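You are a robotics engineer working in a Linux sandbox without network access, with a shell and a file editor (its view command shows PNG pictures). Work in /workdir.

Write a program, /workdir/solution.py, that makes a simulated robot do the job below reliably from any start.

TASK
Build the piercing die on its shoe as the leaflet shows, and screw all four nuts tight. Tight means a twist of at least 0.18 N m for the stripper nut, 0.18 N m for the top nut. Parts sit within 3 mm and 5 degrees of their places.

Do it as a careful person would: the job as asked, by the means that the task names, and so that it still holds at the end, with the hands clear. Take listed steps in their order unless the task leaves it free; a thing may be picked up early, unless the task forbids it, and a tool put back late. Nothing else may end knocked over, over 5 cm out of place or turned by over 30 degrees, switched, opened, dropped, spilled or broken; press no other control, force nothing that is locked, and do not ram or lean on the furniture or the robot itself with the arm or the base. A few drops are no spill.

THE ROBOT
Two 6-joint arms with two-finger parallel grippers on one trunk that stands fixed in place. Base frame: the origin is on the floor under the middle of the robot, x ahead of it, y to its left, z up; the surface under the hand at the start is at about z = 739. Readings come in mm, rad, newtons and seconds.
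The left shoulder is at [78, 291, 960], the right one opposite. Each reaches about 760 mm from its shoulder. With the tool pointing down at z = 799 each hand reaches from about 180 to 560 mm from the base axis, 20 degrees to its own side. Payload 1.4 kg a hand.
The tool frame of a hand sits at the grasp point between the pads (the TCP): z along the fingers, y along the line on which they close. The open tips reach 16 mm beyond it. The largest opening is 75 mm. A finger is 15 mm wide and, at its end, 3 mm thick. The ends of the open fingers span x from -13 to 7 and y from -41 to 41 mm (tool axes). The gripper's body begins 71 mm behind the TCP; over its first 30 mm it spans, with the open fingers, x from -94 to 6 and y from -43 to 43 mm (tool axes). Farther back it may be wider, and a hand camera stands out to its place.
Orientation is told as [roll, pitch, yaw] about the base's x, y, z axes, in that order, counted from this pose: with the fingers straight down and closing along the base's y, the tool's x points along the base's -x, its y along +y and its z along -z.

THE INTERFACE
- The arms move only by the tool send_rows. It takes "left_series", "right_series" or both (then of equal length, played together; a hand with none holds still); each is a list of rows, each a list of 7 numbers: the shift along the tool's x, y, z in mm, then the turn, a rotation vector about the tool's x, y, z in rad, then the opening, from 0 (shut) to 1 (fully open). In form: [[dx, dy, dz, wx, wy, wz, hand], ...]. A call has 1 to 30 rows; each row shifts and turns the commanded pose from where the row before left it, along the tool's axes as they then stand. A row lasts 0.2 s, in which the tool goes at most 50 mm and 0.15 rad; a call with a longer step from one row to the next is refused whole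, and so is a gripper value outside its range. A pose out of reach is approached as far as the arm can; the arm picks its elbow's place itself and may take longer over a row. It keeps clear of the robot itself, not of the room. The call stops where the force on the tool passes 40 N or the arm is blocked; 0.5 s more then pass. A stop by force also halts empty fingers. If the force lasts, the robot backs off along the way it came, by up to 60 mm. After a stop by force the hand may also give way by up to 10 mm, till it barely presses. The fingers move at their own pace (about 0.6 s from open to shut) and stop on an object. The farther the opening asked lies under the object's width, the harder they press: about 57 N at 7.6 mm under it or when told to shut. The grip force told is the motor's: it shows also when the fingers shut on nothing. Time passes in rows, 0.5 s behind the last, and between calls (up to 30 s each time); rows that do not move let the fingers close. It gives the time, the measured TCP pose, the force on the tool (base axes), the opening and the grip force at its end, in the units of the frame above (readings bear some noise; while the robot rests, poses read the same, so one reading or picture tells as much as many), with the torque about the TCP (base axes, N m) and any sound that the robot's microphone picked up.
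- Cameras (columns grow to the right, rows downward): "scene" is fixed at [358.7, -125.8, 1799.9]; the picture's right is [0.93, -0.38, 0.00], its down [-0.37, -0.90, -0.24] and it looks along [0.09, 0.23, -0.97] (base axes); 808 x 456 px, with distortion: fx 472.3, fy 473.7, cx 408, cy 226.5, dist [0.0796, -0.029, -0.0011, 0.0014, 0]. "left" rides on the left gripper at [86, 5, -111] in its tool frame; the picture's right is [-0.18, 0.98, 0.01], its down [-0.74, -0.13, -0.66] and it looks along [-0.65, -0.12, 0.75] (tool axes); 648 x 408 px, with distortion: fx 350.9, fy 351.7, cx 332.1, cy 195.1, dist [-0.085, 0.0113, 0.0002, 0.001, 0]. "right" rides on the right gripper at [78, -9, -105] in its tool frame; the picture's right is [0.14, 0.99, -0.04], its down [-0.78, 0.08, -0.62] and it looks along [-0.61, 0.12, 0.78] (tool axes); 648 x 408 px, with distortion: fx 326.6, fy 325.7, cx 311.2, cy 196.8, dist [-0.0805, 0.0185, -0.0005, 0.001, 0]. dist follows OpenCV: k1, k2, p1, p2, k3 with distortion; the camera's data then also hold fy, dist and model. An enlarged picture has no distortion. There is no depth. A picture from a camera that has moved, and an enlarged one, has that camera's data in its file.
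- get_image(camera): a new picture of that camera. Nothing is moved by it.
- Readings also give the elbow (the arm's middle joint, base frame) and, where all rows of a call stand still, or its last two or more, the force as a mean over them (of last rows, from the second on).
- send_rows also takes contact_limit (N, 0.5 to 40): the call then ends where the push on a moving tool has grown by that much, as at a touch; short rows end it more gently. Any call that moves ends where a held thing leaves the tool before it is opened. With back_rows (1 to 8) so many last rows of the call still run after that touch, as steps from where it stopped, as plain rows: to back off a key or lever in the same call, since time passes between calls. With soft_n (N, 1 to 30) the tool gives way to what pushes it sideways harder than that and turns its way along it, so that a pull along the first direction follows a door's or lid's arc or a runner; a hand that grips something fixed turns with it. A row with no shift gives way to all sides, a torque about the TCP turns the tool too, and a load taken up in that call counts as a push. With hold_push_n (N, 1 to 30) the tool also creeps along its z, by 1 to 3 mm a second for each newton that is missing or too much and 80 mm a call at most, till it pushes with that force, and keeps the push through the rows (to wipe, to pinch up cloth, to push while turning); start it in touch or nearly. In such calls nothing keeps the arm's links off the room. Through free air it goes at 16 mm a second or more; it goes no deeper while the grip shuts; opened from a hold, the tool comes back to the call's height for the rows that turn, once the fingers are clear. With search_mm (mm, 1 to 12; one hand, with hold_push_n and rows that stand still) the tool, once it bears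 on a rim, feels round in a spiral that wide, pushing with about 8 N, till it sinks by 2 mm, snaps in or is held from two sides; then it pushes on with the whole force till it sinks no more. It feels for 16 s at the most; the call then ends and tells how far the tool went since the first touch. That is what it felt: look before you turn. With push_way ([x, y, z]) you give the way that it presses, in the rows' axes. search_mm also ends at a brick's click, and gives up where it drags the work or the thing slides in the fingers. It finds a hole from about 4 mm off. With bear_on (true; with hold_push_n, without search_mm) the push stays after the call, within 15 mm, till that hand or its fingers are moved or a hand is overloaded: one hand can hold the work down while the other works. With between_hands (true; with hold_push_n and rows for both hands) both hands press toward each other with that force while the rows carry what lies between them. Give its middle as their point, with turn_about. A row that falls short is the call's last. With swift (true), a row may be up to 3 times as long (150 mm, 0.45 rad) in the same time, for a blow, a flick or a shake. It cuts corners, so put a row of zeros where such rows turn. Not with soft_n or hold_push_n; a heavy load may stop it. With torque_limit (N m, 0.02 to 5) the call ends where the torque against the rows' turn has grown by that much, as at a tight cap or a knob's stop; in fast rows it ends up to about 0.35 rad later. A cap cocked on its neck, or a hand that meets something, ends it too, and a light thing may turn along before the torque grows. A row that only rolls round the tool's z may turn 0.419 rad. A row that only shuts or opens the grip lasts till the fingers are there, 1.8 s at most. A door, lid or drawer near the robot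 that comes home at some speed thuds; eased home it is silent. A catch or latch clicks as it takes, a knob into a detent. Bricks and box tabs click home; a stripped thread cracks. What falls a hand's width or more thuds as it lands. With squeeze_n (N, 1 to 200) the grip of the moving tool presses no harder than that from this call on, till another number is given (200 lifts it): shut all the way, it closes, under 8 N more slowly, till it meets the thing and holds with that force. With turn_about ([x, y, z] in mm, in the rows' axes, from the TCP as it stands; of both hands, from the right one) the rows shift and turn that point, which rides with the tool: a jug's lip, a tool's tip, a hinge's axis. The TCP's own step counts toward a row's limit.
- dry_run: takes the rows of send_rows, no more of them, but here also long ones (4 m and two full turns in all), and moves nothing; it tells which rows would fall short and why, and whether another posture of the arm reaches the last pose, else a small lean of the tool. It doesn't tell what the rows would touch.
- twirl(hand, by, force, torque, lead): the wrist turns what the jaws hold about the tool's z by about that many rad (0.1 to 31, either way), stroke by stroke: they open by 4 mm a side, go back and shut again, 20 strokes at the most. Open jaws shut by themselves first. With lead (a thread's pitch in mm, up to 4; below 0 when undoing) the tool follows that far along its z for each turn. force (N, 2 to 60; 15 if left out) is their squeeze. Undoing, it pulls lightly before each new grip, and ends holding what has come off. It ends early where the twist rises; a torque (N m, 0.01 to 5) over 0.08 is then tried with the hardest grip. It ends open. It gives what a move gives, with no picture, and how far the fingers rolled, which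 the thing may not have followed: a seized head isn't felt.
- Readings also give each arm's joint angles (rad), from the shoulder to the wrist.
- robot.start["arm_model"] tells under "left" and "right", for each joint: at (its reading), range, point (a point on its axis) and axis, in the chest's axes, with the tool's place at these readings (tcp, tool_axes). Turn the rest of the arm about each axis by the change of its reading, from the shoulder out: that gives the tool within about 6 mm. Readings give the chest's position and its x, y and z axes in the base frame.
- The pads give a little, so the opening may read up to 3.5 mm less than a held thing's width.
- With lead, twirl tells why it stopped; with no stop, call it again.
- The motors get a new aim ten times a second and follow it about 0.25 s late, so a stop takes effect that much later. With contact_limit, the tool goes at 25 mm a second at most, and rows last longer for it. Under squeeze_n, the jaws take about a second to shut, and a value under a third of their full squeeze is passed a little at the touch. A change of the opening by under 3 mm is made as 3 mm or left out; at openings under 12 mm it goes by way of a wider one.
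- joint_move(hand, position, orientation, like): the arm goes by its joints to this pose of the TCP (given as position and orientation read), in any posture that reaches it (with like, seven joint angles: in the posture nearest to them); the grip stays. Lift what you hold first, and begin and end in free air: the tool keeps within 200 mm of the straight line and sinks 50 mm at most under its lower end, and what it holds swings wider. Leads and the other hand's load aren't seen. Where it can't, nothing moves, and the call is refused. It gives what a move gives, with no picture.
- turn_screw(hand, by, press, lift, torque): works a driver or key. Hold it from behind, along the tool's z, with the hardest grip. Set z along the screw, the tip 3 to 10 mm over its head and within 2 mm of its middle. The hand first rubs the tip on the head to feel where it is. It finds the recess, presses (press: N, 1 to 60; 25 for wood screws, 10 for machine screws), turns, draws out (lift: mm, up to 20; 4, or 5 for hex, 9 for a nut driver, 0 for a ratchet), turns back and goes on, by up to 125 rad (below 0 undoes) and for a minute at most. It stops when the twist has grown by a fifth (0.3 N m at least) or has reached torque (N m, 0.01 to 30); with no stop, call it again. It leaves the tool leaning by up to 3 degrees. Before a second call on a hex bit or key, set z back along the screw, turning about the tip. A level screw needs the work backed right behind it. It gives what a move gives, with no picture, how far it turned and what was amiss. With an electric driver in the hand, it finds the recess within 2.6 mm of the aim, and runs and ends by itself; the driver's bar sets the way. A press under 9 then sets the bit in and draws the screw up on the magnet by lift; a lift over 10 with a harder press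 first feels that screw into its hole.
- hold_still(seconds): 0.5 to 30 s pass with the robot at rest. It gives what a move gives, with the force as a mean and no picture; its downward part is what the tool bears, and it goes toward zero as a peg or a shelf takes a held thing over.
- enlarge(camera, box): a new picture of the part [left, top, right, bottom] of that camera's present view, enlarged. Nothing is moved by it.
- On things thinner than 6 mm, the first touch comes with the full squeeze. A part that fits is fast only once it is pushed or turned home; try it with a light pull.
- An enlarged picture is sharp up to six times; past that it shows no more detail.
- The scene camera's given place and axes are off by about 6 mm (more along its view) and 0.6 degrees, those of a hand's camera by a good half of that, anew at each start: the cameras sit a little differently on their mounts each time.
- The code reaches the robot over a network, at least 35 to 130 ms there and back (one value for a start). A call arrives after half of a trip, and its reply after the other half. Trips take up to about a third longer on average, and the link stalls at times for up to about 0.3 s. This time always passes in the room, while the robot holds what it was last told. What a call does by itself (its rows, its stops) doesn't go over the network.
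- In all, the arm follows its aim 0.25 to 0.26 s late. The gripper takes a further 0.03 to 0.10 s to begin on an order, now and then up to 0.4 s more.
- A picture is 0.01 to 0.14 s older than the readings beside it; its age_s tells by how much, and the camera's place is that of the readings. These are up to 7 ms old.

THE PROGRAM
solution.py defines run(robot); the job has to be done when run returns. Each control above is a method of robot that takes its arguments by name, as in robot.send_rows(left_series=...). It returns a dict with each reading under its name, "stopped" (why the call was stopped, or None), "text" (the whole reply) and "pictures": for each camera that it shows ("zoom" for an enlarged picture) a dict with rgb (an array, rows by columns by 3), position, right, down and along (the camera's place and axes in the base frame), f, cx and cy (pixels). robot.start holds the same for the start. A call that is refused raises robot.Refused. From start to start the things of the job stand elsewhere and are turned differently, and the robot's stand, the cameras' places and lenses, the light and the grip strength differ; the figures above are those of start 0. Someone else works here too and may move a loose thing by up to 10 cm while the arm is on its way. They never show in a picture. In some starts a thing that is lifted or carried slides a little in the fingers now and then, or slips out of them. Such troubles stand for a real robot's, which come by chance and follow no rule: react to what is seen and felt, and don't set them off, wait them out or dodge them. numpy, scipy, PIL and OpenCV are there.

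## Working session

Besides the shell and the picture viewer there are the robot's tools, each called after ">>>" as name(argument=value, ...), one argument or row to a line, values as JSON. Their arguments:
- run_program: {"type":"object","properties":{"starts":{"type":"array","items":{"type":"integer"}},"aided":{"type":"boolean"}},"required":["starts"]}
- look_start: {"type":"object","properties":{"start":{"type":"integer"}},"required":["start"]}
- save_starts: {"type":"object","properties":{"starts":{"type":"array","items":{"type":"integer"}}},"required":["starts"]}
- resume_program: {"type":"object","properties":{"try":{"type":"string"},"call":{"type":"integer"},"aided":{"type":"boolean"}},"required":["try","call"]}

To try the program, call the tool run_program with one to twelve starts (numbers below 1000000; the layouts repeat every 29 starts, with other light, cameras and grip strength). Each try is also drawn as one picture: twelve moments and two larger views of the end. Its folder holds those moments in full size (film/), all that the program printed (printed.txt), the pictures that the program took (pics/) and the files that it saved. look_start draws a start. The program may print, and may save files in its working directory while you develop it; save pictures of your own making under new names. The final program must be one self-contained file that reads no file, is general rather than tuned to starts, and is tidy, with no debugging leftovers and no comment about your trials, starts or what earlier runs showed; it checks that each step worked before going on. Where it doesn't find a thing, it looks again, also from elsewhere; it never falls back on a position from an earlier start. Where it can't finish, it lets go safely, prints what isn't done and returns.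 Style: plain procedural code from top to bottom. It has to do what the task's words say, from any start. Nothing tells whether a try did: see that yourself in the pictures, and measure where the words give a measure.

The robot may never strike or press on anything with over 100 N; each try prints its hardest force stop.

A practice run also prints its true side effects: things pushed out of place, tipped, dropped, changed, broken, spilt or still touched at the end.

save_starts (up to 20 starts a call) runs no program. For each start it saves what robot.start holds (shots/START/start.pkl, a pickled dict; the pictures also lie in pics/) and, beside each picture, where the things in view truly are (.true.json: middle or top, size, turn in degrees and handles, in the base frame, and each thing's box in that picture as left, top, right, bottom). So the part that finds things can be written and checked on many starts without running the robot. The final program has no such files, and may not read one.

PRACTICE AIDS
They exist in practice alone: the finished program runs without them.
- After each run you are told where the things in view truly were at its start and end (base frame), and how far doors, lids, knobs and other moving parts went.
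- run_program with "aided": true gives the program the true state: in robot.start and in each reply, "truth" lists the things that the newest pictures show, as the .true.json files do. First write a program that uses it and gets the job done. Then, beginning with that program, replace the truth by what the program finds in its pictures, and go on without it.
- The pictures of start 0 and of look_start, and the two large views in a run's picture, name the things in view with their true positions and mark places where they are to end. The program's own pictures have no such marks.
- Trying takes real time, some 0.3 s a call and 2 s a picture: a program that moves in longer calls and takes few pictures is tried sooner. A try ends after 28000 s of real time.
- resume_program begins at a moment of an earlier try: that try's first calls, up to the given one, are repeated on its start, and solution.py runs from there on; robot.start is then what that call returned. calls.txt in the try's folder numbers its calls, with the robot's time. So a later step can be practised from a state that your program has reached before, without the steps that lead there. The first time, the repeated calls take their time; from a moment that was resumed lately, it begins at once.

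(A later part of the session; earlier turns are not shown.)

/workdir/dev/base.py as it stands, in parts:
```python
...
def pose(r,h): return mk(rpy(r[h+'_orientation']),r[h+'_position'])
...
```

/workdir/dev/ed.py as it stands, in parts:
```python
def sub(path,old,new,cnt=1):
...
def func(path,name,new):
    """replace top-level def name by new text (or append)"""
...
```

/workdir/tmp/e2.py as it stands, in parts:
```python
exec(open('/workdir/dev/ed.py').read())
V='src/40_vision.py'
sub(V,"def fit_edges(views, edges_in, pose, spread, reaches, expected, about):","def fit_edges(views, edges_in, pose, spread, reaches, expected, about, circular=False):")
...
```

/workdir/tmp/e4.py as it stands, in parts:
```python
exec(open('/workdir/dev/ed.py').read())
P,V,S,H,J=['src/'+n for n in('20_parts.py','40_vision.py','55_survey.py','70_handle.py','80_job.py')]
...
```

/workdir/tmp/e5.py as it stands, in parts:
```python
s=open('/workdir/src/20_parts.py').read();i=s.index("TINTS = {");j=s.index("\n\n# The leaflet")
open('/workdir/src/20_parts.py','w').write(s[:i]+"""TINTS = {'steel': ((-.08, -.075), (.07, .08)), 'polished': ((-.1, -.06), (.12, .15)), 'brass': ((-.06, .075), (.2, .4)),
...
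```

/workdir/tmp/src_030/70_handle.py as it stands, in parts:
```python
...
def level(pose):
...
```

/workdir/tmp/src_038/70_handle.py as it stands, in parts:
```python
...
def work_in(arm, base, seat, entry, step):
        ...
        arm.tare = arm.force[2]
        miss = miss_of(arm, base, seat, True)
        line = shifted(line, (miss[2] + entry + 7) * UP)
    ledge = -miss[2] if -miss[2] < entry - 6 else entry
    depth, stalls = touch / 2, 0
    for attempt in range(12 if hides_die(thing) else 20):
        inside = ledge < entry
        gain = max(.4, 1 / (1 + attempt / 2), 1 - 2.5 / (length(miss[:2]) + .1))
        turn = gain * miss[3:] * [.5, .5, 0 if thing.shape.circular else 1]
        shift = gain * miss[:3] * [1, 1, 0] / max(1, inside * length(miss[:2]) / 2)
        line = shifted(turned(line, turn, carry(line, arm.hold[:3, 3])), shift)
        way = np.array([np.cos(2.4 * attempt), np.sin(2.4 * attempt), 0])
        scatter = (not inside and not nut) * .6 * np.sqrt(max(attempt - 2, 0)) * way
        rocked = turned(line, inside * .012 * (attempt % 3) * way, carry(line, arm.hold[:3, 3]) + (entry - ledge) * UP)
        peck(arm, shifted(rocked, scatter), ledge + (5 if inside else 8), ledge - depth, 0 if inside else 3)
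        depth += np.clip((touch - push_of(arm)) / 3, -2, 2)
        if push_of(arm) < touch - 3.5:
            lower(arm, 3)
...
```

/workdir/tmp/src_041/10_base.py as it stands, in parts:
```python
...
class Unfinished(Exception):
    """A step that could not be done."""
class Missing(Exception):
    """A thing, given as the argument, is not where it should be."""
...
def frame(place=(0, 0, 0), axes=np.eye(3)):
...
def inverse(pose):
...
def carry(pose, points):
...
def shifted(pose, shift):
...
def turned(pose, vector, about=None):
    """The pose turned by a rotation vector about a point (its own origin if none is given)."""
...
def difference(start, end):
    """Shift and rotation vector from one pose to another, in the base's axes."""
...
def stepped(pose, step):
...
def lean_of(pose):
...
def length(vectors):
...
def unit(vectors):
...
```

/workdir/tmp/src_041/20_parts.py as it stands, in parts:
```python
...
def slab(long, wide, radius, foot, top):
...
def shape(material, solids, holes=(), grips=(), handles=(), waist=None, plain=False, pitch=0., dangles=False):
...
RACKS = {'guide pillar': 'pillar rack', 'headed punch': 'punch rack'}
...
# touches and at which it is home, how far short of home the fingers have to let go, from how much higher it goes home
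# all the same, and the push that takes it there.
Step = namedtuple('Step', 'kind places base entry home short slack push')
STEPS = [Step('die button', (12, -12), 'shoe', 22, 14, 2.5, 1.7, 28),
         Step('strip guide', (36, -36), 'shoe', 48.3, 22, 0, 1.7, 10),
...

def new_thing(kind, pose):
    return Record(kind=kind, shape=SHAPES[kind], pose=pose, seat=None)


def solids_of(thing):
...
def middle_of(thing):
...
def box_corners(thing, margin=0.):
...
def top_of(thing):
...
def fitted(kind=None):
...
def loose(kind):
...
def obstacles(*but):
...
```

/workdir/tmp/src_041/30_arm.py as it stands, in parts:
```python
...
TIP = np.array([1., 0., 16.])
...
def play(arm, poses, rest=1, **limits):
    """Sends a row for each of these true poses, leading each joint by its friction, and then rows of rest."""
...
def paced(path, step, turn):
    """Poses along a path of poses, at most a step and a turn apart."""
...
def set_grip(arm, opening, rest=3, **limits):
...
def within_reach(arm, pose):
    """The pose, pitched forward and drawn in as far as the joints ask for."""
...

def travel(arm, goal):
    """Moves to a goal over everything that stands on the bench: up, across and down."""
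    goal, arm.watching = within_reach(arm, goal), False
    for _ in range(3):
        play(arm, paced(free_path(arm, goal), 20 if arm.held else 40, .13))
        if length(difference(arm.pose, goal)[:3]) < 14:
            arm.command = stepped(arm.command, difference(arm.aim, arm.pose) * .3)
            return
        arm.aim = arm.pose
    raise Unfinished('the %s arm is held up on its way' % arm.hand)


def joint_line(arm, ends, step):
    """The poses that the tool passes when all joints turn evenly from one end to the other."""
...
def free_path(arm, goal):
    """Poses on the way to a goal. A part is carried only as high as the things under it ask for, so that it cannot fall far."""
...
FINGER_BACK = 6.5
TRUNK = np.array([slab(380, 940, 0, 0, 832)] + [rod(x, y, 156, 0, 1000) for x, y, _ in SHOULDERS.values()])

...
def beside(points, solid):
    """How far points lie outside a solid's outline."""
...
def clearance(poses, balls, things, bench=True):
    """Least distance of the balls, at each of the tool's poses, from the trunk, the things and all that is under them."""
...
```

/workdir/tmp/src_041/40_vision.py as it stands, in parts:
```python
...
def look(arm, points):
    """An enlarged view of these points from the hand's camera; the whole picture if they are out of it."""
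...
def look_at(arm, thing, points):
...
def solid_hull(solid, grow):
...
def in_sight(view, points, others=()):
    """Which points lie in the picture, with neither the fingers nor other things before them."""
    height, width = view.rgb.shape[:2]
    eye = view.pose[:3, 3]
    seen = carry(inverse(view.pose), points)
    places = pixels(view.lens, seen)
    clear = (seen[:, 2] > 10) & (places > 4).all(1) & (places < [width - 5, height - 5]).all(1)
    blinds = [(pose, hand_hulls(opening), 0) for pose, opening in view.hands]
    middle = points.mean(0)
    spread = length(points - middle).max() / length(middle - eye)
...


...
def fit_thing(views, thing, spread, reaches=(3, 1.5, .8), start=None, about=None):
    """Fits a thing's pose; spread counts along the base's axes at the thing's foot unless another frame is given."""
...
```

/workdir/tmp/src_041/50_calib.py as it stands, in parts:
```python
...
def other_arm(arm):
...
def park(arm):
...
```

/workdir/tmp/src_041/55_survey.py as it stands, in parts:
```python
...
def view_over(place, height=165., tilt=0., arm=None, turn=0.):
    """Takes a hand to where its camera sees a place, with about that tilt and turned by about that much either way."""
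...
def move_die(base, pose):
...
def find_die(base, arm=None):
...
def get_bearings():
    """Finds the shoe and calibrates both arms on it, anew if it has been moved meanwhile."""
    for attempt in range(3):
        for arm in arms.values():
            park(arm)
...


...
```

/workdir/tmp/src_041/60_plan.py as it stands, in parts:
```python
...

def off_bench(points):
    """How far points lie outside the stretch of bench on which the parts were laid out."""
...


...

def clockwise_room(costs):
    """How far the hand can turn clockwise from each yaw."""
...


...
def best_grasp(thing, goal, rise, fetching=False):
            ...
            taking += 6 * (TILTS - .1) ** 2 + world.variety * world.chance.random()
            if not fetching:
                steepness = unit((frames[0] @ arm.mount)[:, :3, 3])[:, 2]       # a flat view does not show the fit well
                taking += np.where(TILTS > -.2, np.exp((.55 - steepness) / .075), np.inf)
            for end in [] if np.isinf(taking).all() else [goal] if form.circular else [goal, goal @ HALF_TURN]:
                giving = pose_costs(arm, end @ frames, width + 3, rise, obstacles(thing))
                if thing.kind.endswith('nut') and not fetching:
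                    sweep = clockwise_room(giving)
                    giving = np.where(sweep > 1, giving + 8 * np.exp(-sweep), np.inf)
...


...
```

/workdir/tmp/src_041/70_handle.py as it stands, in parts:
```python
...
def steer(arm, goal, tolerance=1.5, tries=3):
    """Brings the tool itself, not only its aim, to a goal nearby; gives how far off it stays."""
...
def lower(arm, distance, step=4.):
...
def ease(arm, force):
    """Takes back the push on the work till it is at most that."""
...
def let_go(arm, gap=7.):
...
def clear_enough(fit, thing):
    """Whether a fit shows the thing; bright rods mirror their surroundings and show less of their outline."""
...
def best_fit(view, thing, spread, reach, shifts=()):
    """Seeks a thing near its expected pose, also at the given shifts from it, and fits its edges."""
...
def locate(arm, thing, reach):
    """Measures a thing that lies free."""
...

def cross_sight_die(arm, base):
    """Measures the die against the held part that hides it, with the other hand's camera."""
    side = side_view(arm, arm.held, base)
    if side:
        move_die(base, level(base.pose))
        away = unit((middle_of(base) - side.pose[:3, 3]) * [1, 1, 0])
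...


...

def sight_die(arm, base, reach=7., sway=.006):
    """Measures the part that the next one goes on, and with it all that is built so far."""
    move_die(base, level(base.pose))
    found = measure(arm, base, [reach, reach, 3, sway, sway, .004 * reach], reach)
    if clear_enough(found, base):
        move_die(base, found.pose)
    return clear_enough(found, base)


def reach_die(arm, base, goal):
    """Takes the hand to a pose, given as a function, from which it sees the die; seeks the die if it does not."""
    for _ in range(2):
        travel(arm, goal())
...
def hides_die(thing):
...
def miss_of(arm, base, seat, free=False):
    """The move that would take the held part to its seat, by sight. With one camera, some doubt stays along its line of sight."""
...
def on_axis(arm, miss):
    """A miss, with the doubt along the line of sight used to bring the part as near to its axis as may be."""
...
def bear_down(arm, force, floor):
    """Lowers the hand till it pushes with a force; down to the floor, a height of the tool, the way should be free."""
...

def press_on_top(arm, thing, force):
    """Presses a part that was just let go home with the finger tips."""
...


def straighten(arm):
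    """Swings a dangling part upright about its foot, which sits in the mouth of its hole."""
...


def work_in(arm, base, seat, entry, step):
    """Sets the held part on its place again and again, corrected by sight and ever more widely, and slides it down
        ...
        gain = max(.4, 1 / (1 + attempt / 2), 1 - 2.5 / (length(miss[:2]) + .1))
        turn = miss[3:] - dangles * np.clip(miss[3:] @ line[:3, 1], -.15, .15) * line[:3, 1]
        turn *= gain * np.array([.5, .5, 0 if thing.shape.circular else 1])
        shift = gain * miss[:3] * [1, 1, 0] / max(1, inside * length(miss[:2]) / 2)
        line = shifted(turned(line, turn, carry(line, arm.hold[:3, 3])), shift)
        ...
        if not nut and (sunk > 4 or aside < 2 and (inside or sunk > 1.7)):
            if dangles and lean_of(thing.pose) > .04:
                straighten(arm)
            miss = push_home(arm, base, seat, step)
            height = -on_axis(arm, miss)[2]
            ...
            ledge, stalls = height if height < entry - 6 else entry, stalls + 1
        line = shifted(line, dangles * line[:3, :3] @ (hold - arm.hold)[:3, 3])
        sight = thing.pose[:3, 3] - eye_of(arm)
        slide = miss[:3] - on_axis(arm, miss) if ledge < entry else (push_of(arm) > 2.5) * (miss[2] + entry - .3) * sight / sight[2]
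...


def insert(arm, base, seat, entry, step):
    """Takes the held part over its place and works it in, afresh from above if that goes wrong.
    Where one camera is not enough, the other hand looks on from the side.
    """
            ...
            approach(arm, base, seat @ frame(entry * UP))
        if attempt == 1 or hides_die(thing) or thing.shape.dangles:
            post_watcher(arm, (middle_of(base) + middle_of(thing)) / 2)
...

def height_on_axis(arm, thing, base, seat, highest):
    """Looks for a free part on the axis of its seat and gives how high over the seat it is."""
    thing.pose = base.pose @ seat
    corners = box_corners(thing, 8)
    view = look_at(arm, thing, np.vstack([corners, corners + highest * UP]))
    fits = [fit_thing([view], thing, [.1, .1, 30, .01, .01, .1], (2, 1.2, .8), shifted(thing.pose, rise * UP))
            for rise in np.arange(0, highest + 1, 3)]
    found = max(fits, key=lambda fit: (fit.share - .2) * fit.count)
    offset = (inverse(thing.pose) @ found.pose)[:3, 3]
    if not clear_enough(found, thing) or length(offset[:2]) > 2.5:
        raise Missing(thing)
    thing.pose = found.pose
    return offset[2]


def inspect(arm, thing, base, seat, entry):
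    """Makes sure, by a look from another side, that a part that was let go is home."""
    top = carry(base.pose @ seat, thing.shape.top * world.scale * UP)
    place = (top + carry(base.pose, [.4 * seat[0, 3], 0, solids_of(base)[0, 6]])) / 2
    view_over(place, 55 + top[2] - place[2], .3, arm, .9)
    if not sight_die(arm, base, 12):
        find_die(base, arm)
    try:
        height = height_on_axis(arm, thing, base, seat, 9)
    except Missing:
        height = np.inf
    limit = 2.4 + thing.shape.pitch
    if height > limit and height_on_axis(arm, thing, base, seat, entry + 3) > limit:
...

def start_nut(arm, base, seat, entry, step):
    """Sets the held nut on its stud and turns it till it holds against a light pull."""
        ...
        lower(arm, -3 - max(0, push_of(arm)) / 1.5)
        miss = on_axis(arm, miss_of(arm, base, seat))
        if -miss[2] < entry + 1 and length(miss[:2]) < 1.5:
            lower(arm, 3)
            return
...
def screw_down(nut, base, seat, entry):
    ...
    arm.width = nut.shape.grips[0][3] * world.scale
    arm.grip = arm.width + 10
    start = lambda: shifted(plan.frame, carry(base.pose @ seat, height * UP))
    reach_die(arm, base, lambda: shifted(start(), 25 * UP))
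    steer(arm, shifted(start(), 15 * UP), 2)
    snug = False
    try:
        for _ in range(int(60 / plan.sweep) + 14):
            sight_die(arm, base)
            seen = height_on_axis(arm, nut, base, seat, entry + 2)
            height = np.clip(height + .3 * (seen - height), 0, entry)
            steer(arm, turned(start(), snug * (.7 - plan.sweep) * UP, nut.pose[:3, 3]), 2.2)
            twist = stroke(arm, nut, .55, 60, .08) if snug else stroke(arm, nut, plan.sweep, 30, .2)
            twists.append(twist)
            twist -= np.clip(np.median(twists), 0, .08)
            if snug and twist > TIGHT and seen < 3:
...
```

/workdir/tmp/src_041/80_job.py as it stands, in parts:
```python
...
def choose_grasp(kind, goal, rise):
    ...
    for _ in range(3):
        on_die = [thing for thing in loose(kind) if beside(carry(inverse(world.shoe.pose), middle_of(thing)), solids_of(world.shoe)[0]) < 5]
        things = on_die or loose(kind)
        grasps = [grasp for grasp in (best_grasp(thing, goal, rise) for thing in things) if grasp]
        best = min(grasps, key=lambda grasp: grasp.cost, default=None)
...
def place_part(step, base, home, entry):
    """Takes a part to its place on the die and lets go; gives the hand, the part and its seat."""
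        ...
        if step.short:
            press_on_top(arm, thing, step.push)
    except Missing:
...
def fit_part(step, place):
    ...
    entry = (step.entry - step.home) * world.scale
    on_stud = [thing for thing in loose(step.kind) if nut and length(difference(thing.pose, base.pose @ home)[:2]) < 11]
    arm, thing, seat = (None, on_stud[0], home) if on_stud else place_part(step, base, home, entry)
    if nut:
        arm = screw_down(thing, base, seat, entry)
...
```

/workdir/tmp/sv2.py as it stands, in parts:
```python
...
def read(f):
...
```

```bash
cd /workdir && cat > tmp/e1.py <<'EOF'
exec(open('dev/ed.py').read())
A,V,P,H,J,T='src/30_arm.py','src/40_vision.py','src/60_plan.py','src/70_handle.py','src/80_job.py','src/20_parts.py'
func(A,'travel','''def travel(arm, goal):
    """Moves to a goal over everything that stands on the bench. Where the free hand ends off it, its command has drifted."""
    goal, arm.watching = within_reach(arm, goal), False
    for _ in range(4):
        play(arm, paced(free_path(arm, goal), 20 if arm.held else 40, .13))
        drift, miss = difference(arm.aim, arm.pose), difference(goal, arm.pose)
        if length(arm.force) < 15:
            arm.command = stepped(arm.command, drift * max(.3, 1 - 5 / (length(drift[:3]) + 120 * length(drift[3:]) + .1)))
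        if length(miss[:3]) < 14 and length(miss[3:]) < .1:
            return
        arm.aim = arm.pose
    raise Unfinished('the %s arm is held up on its way' % arm.hand)
''')
sub(A,'slab(380, 940, 0, 0, 832)','slab(380, 940, 0, 790, 832)')
sub(V,'''    """Which points lie in the picture, with neither the fingers nor other things before them."""''','''    """Which points lie in the picture, with neither the robot nor other things before them."""''')
sub(V,'''for pose, opening in view.hands]
''','''for pose, opening in view.hands] + [(frame(), [solid_hull(TRUNK[0], 0)], 0)]
''')
sub(P,'''                if thing.kind.endswith('nut') and not fetching:
''','''                if not fetching:
                    giving += blind_costs(arm, shifted(end @ frames, (rise - 12) * UP), end[:3, 3] + (rise - 12) * UP, obstacles(thing))
                if thing.kind.endswith('nut') and not fetching:
''')
sub(P,'''def clockwise_room(costs):''','''def blind_costs(arm, poses, place, things):
    """How badly other things hide a place from the hand's camera, at each pose."""
    sights = unit((poses @ arm.mount)[..., :3, 3] - place).reshape(-1, 3)
    lines = np.array([frame(place, np.outer(sight, UP)) for sight in sights])
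    room = clearance(lines, np.outer(np.arange(16, 90, 3), [0, 0, 1, 0]), things, bench=False)
    return np.clip(1.5 - room / 2, 0, 3).reshape(poses.shape[:-2])


def clockwise_room(costs):''')
# steps
sub(T,'''# all the same, and the push that takes it there.
Step = namedtuple('Step', 'kind places base entry home short slack push')''','''# all the same, the push that takes it there, and whether the other hand has to look on.
Step = namedtuple('Step', 'kind places base entry home short slack push watched')''')
s=open(T).read();a=s.index('STEPS = [');b=s.index('\n\n\ndef new_thing')
open(T,'w').write(s[:a]+'''STEPS = [Step('die button', (12, -12), 'shoe', 22, 14, 2.5, 1.7, 28, False),
         Step('strip guide', (36, -36), 'shoe', 48.3, 22, 0, 1.7, 10, False),
         Step('stripper plate', (0,), 'shoe', 48.3, 33, 0, 1.7, 10, False),
         Step('stripper nut', (36, -36), 'shoe', 48.3, 41, 0, 0, 6, True),
         Step('guide pillar', (66, -66), 'shoe', 22, 4, 0, 11.5, 10, True),
         Step('die spring', (66, -66), 'shoe', 96, 22, 0, 8, 8, False),
         Step('punch plate', (0,), 'shoe', 96, 72, 0, 3, 10, True),
         Step('headed punch', (12, -12), 'punch plate', 16, -37, 2.5, 33, 8, True),
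         Step('backing plate', (0,), 'punch plate', 34, 16, 0, 1.7, 10, False),
         Step('top nut', (36, -36), 'punch plate', 34, 26.5, 0, 0, 6, True)]'''+s[b:])
func(H,'sight_die','''def sight_die(arm, base, reach=7., sway=.006):
    """Measures the part that the next one goes on, and with it all that is built so far; tells whether it shows."""
    start, fits = level(base.pose), []
    view = look(arm, box_corners(base, reach + 2))
    for yaw in (0, -.07, .07, -.14, .14, -.21) if reach > 10 else (0,):
        if not any(fit.share > .55 for fit in fits):
            move_die(base, turned(start, yaw * UP))
            fits.append(best_fit(view, base, [reach, reach, 3, sway, sway, .004 * reach], reach))
    found = max(fits, key=lambda fit: fit.share)
    move_die(base, found.pose if clear_enough(found, base) else start)
    return clear_enough(found, base)
''')
func(H,'press_on_top','''def press_on_top(arm, thing, goal, force):
    """Presses a part that was just let go home with the finger tips, following it down to its goal if it has slid there."""
    lower(arm, carry(arm.aim, TIP)[2] - top_of(thing) - 12, 8)
    set_grip(arm, arm.width / 2)
    arm.tare = arm.force[2]
    bear_down(arm, force, arm.pose[2, 3] - 12 + (goal - thing.pose)[2, 3])
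    ease(arm, 12)
    if arm.opening > arm.width / 2 + 2:
        let_go(arm)
''')
s=open(H).read();a=s.index('def straighten');b=s.index('def work_in');open(H,'w').write(s[:a]+s[b:])
sub(H,'''        turn = miss[3:] - dangles * np.clip(miss[3:] @ line[:3, 1], -.15, .15) * line[:3, 1]
        turn *= gain * np.array([.5, .5, 0 if thing.shape.circular else 1])
''','''        turn = gain * miss[3:] * [.5, .5, 0 if thing.shape.circular else 1]
''')
sub(H,'''            if dangles and lean_of(thing.pose) > .04:
                straighten(arm)
''','')
sub(H,'''        line = shifted(line, dangles * line[:3, :3] @ (hold - arm.hold)[:3, 3])
''','''        if dangles:
            line = line @ hold @ inverse(arm.hold)
            miss[3:] = difference(arm.pose @ hold, base.pose @ seat)[3:]
''')
sub(H,'''    for attempt in range(3):
        if attempt or length''','''    for attempt in range(6 if thing.kind in RACKS else 3):
        if attempt or length''')
sub(H,'if attempt == 1 or hides_die(thing) or thing.shape.dangles:','if attempt == 1 or step.watched:')
func(H,'height_on_axis','''def height_on_axis(arm, thing, base, seat, highest):
    """Looks at the die and for a free part on the axis of its seat; gives how high over the seat it is."""
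    for reach in (7, 18):
        if sight_die(arm, base, reach):
            thing.pose = base.pose @ seat
            corners = box_corners(thing, 8)
            view = look_at(arm, thing, np.vstack([corners, corners + highest * UP]))
            fits = [fit_thing([view], thing, [.1, .1, 30, .01, .01, .1], (2, 1.2, .8), shifted(thing.pose, rise * UP))
                    for rise in np.arange(0, highest + 1, 3)]
            found = max(fits, key=lambda fit: (fit.share - .2) * fit.count)
            offset = (inverse(thing.pose) @ found.pose)[:3, 3]
            if clear_enough(found, thing) and length(offset[:2]) < 2.5:
                thing.pose = found.pose
                return offset[2]
    raise Missing(thing)


def look_closely(arm, base, place, height):
    """Looks at a place on the die from another side than the hand has been on, and measures the die; gives the hand."""
    arm = view_over(place, height, .3, arm, .9 if arm else 0)
    if not sight_die(arm, base, 14):
        find_die(base, arm)
    return arm
''')
func(H,'inspect','''def inspect(arm, thing, base, seat, entry):
    """Makes sure that a part that was let go is home. The higher its top, the less exactly that shows."""
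    top = carry(base.pose @ seat, thing.shape.top * world.scale * UP)
    place = (top + carry(base.pose, [.4 * seat[0, 3], 0, solids_of(base)[0, 6]])) / 2
    limit = 2.3 + ((top[2] - base.pose[2, 3]) / 70) ** 2 + thing.shape.pitch
    look_closely(arm, base, place, 55 + top[2] - place[2])
    with suppress(Missing):
        if height_on_axis(arm, thing, base, seat, 9) < limit:
            return
    if height_on_axis(arm, thing, base, seat, entry + 3) > limit:
        raise Unfinished('the %s does not go home' % thing.kind)
''')
sub(H,'''        insert(arm, base, seat, entry, step)
        angles''','''        insert(arm, base, seat, entry, step)
        park(other_arm(arm))
        angles''')
sub(H,'''        miss = on_axis(arm, miss_of(arm, base, seat))
        if -miss[2] < entry + 1 and length(miss[:2]) < 1.5:
''','''        miss = np.zeros(3)      # in doubt the nut stays, as the die might come up with it
        with suppress(Unfinished):
            miss = on_axis(arm, miss_of(arm, base, seat))
        if -miss[2] < entry + 1.2 and length(miss[:2]) < 4:
''')
sub(H,'''def start_nut(''','''def nut_on_stud(kind, base, seat):
    """The nut that a close look shows on a stud already, or None."""
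    for nut in loose(kind):
        if lies_on_die(nut):
            locate(look_closely(None, base, middle_of(nut), 70), nut, 22)
            if any(length(difference(nut.pose, other.pose)[:2]) < 9 for other in fitted(kind)):
                raise Missing(nut)
            if length(difference(nut.pose, base.pose @ seat)[:2]) < 9:
                return nut


def start_nut(''')
sub(H,'''    arm.grip = arm.width + 10
    start = lambda: shifted(plan.frame, carry(base.pose @ seat, height * UP))
    reach_die(arm, base, lambda: shifted(start(), 25 * UP))
    steer(arm, shifted(start(), 15 * UP), 2)
''','''    start = lambda: shifted(plan.frame, carry(base.pose @ seat, height * UP))
    reach_die(arm, base, lambda: shifted(start(), 25 * UP))
    set_grip(arm, arm.width + 10)
    steer(arm, shifted(start(), 15 * UP), 2)
''')
sub(H,'''            sight_die(arm, base)
            seen = height_on_axis(arm, nut, base, seat, entry + 2)
            height = np.clip(height + .3 * (seen - height), 0, entry)
            steer(arm, turned(start(), snug * (.7 - plan.sweep) * UP, nut.pose[:3, 3]), 2.2)
''','''            seen = height_on_axis(arm, nut, base, seat, entry + 2)
            height = np.clip(height + (.3 if twists else .8) * (seen - height), 0, entry)
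            steer(arm, turned(start(), snug * (.7 - plan.sweep) * UP, nut.pose[:3, 3]), 2.2)
            if arm.force[2] > 13:
                raise Unfinished('the fingers do not get round the %s' % nut.kind)
''')
sub(P,'''def off_bench(points):''','''def lies_on_die(thing):
    return beside(carry(inverse(world.shoe.pose), middle_of(thing)), solids_of(world.shoe)[0]) < 5


def off_bench(points):''')
sub(J,'''        on_die = [thing for thing in loose(kind) if beside(carry(inverse(world.shoe.pose), middle_of(thing)), solids_of(world.shoe)[0]) < 5]
        things = on_die or loose(kind)
''','''        things = list(filter(lies_on_die, loose(kind))) or loose(kind)
''')
sub(J,'press_on_top(arm, thing, step.push)','press_on_top(arm, thing, base.pose @ goal, step.push)')
sub(J,'''    on_stud = [thing for thing in loose(step.kind) if nut and length(difference(thing.pose, base.pose @ home)[:2]) < 11]
    arm, thing, seat = (None, on_stud[0], home) if on_stud else place_part(step, base, home, entry)
''','''    started = nut and nut_on_stud(step.kind, base, home)
    arm, thing, seat = (None, started, home) if started else place_part(step, base, home, entry)
''')
EOF
python3 tmp/e1.py; sed -i "/wrap('straighten'/d" dev/hooks.py; python3 dev/lint.py | grep -E "undefined|unused gl"; sed -n '/^def lacking/,$p' src/55_survey.py; grep -h "stroke" runs/041*/log.txt | grep -o "F \[.*" | tr -d '[]F' | awk '{print int($3/2)*2}' | sort -n | uniq -c | tr '\n' ';'
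```

```text
unused globals {'_', 'run'}
def lacking(kind):
    return next(len(step.places) for step in STEPS if step.kind == kind) - len(loose(kind) + fitted(kind))


def level_under(place):
    """The height of the highest known thing at a place, else that of the bench."""
    covers = [cover_of(thing) for thing in world.things]
    return max([world.table] + [pose[2, 3] + solids[0, 6] for pose, solids in covers if beside(carry(inverse(pose), place), solids[0]) < 2])


def take_note(kind, thing):
    """Enters a thing in the list; a rack is entered together with the parts in it, the stripper plate with its stand."""
    if kind in RACKS:
        world.things += [new_thing(kind, thing.pose @ frame([x, 0, PERCHES[kind] * world.scale])) for x in solids_of(thing)[1:3, 0]]
        thing = new_thing('rack', thing.pose)
    elif kind in PERCHES:
        world.things.append(new_thing('stand', shifted(thing.pose, (world.table - thing.pose[2, 3]) * UP)))
    world.things.append(thing)


def survey():
    """Finds the parts in views of the whole bench. Of things that look alike, those of the right size count."""
    found = {step.kind: [] for step in STEPS}
    for shift in (0, 55):
        world.things = [world.shoe]
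        for place in bench_places(shift):
            with suppress(Unfinished):
                view = whole_view(view_over(place))
                for kind in found:
                    perch = 0 if kind in RACKS else PERCHES.get(kind, 0)
                    found[kind] += proposals(view, RACKS.get(kind, kind), [(0, world.table + perch * world.scale)])
        entries = [(kind, thing) for kind in found for thing in merged(found[kind])]
        for kind, thing in sorted(entries, key=lambda entry: max(entry[1].size - .98, 0) / .012 - np.log(entry[1].worth)):
            thing.pose = level(thing.pose)
            if thing.worth > 8 and all(level_under(thing.pose[:3, 3] + 7 * way) == world.table for way in PRISM_FACES[::4]):
                if lacking(kind):
                    take_note(kind, thing)
                elif kind.endswith('nut'):
                    thing.kind = 'stranger'
                    world.things.append(thing)
        if not any(lacking(step.kind) for step in STEPS):
            break
    places = [thing.pose[:3, 3] for thing in world.things if thing.kind != 'stranger']
    world.bench = (places @ PRISM_FACES[:16].T).max(0)


def lying_about(view, kind, place, lost, sway):
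    """Things of a kind, not known yet, that a view shows in any rest on the bench or on the things near a place."""
    form = SHAPES[kind]
    leans = np.array([0, 1, 2])[:3 if kind.endswith('nut') else 2 if form.waist else 1] * np.pi / 2
    perch = world.table + PERCHES.get(kind, 0) * world.scale
    heights = {level_under(place + [x, y, 0]) for x in range(-60, 61, 15) for y in range(-60, 61, 15)} | {world.table, perch}
    heights = {round((height - world.table) / 6): height for height in sorted(heights, reverse=True)}.values()
    things = []
    for thing in merged(proposals(view, kind, [(lean, height) for lean in leans for height in heights], sway)):
        middle, foot = middle_of(thing), box_corners(thing)[:, 2].min()
        perched = kind in PERCHES and lean_of(thing.pose) < .2 and abs(foot - perch) < 4
        supported = abs(foot - level_under(middle)) < 6 + 20 * sway or perched and (not lost or length(middle - middle_of(lost)) < 130)
        hidden_part = len(visible_edges(view, thing, thing.pose, world.things, 3)[0]) < .4 * len(visible_edges(view, thing, thing.pose, [], 3)[0])
        if supported and not hidden_part and all(length(middle - middle_of(other)) > 18 for other in world.things if other.shape is form):
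            things.append(thing)
    return things


def settled(thing):
    """The thing, set exactly on the face on which it nearly rests."""
    rest = upright((0, 0, 0), yaw_of(thing.pose)) @ resting(thing.shape, round(2 * lean_of(thing.pose) / np.pi) * np.pi / 2)
    turn = difference(thing.pose, rest)[3:]
    if length(turn) < .1:
        thing.pose = turned(thing.pose, turn, middle_of(thing))
    return thing


def seek(kind, lost):
    """Looks for a part, first where it was lost, and makes sure of it by a close look from another side."""
    for place in places_round(middle_of(lost or world.shoe)):
        with suppress(Unfinished):
            for guess in lying_about(whole_view(view_over(place)), kind, place, lost, .01)[:2]:
                middle = middle_of(guess)
                arm = view_over(middle, 60 + top_of(guess) - middle[2], .3, turn=.7)
                for thing in lying_about(look(arm, box_corners(guess, 25)), kind, middle, lost, .1)[:1]:
                    if thing.worth > 4 and length(middle_of(thing) - middle) < 20:
                        world.things.append(settled(thing))
                        return
    raise Unfinished('a %s is not to be found' % kind)
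      9 -2;    488 0;      1 2;      1 16;      1 20;      2 26;      1 32;      1 36;
```

```bash
cd /workdir && ls && wc -l src/*.py && cat solution.py
```

```text
dev
pics
runs
shots
solution.py
src
start0
tmp
   102 src/10_base.py
   116 src/20_parts.py
   268 src/30_arm.py
   339 src/40_vision.py
   159 src/50_calib.py
   317 src/55_survey.py
   191 src/60_plan.py
   503 src/70_handle.py
   112 src/80_job.py
  2107 total
SRC='/workdir/tmp/src_041'
exec(open('/workdir/dev/hooks.py').read())
D.limit=8400
run=guarded(job)
```

```bash
cd /workdir && cat src/80_job.py
```

```text
# ----------------------------------------------------------------- the job

def shift_part(grasp):
    grip_part(grasp)
    lift_part(grasp.arm)
    set_down(grasp.arm, grasp.goal)


def choose_grasp(kind, goal, rise):
    """The best grasp on a loose part of a kind; one that has fallen over is first stood up, one that lies awkwardly brought nearer."""
    for thing in loose(kind):
        if lean_of(thing.pose) > .6:
            tumble = thing.shape.waist and best_tumble(thing)
            if not tumble:
                raise Unfinished('a fallen %s cannot be stood up' % kind)
            shift_part(tumble)
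            raise Missing(thing)
    for _ in range(3):
        things = list(filter(lies_on_die, loose(kind))) or loose(kind)
        grasps = [grasp for grasp in (best_grasp(thing, goal, rise) for thing in things) if grasp]
        best = min(grasps, key=lambda grasp: grasp.cost, default=None)
        if best and best.cost < 9 + world.variety:
            break
        relays = [grasp for grasp in (best_relay(thing, goal, rise) for thing in things) if grasp]
        relay = min(relays, key=lambda grasp: grasp.cost, default=None)
        if not relay or best and best.cost < relay.cost + (10 if kind in RACKS else 3):
            break
        shift_part(relay)
        best = None
    if not best:
        raise Unfinished('no %s can be reached' % kind)
    return best


def place_part(step, base, home, entry):
    """Takes a part to its place on the die and lets go; gives the hand, the part and its seat."""
    grasp = choose_grasp(step.kind, shifted(level(base.pose) @ home, step.short * UP), entry - step.short + 14)
    arm, thing, goal = grasp.arm, grasp.thing, inverse(level(base.pose)) @ grasp.goal
    grip_part(grasp)
    try:
        (start_nut if step.kind.endswith('nut') else insert)(arm, base, goal, entry - step.short, step)
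        let_go(arm)
        if step.short:
            press_on_top(arm, thing, base.pose @ goal, step.push)
    except Missing:
        if length(difference(thing.pose, base.pose @ goal)[:2]) > 10:
            raise
        let_go(arm)
    rise_clear(arm)
    return arm, thing, shifted(goal, -step.short * UP)


def fit_part(step, place):
    """Puts a part in its place, screws it tight if it is a nut, and checks that it is home."""
    base, nut = fitted(step.base)[0], step.kind.endswith('nut')
    home = frame(np.array([place, 0, step.home]) * world.scale)
    entry = (step.entry - step.home) * world.scale
    started = nut and nut_on_stud(step.kind, base, home)
    arm, thing, seat = (None, started, home) if started else place_part(step, base, home, entry)
    if nut:
        arm = screw_down(thing, base, seat, entry)
    inspect(arm, thing, base, seat, entry)
    thing.seat = base.seat @ seat


def empty_hands():
    for arm in arms.values():
        if arm.held:
            set_down(arm, best_spot(arm))


def build(step, place):
    """Fits a part, seeking it when it is lost and trying in other ways when that fails."""
    lost, failures, trouble = None, 0, Unfinished('the %s keeps getting lost' % step.kind)
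    for _ in range(24):
        world.variety = min(2. * failures, 4.)
        try:
            empty_hands()
            if lacking(step.kind) and (lost or not loose(step.kind)):
                seek(step.kind, lost)
            lost = None
            return fit_part(step._replace(push=28) if failures >= 2 and step.slack else step, place)
        except Missing as missing:
            lost = missing.args[0]
            world.things = obstacles(lost)
            failures += .2
        except (Unfinished, cv2.error, np.linalg.LinAlgError) as failure:
            trouble, failures = Unfinished(failure), failures + 1
            if failures > 5:
                break
    raise trouble


def run(robot):
    start_up(robot)
    try:
        get_bearings()
        survey()
        for step in STEPS:
            base = fitted(step.base)[0]
            for place in sorted(step.places, key=lambda x: -carry(base.pose, [x, 0, 0])[0]):
                build(step, place)
        print('The die is built and its four nuts are tight.')
    except (Unfinished, robot.Refused) as trouble:
        left = ['%d x %s' % (len(step.places) - len(fitted(step.kind)), step.kind) for step in STEPS if len(fitted(step.kind)) < len(step.places)]
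        print('Stopped because %s. Not fitted: %s.' % (trouble, ', '.join(left)))
    with suppress(Unfinished, Missing, robot.Refused):
        empty_hands()
    for arm in arms.values():
        with suppress(Unfinished, Missing, robot.Refused):
            park(arm)
```

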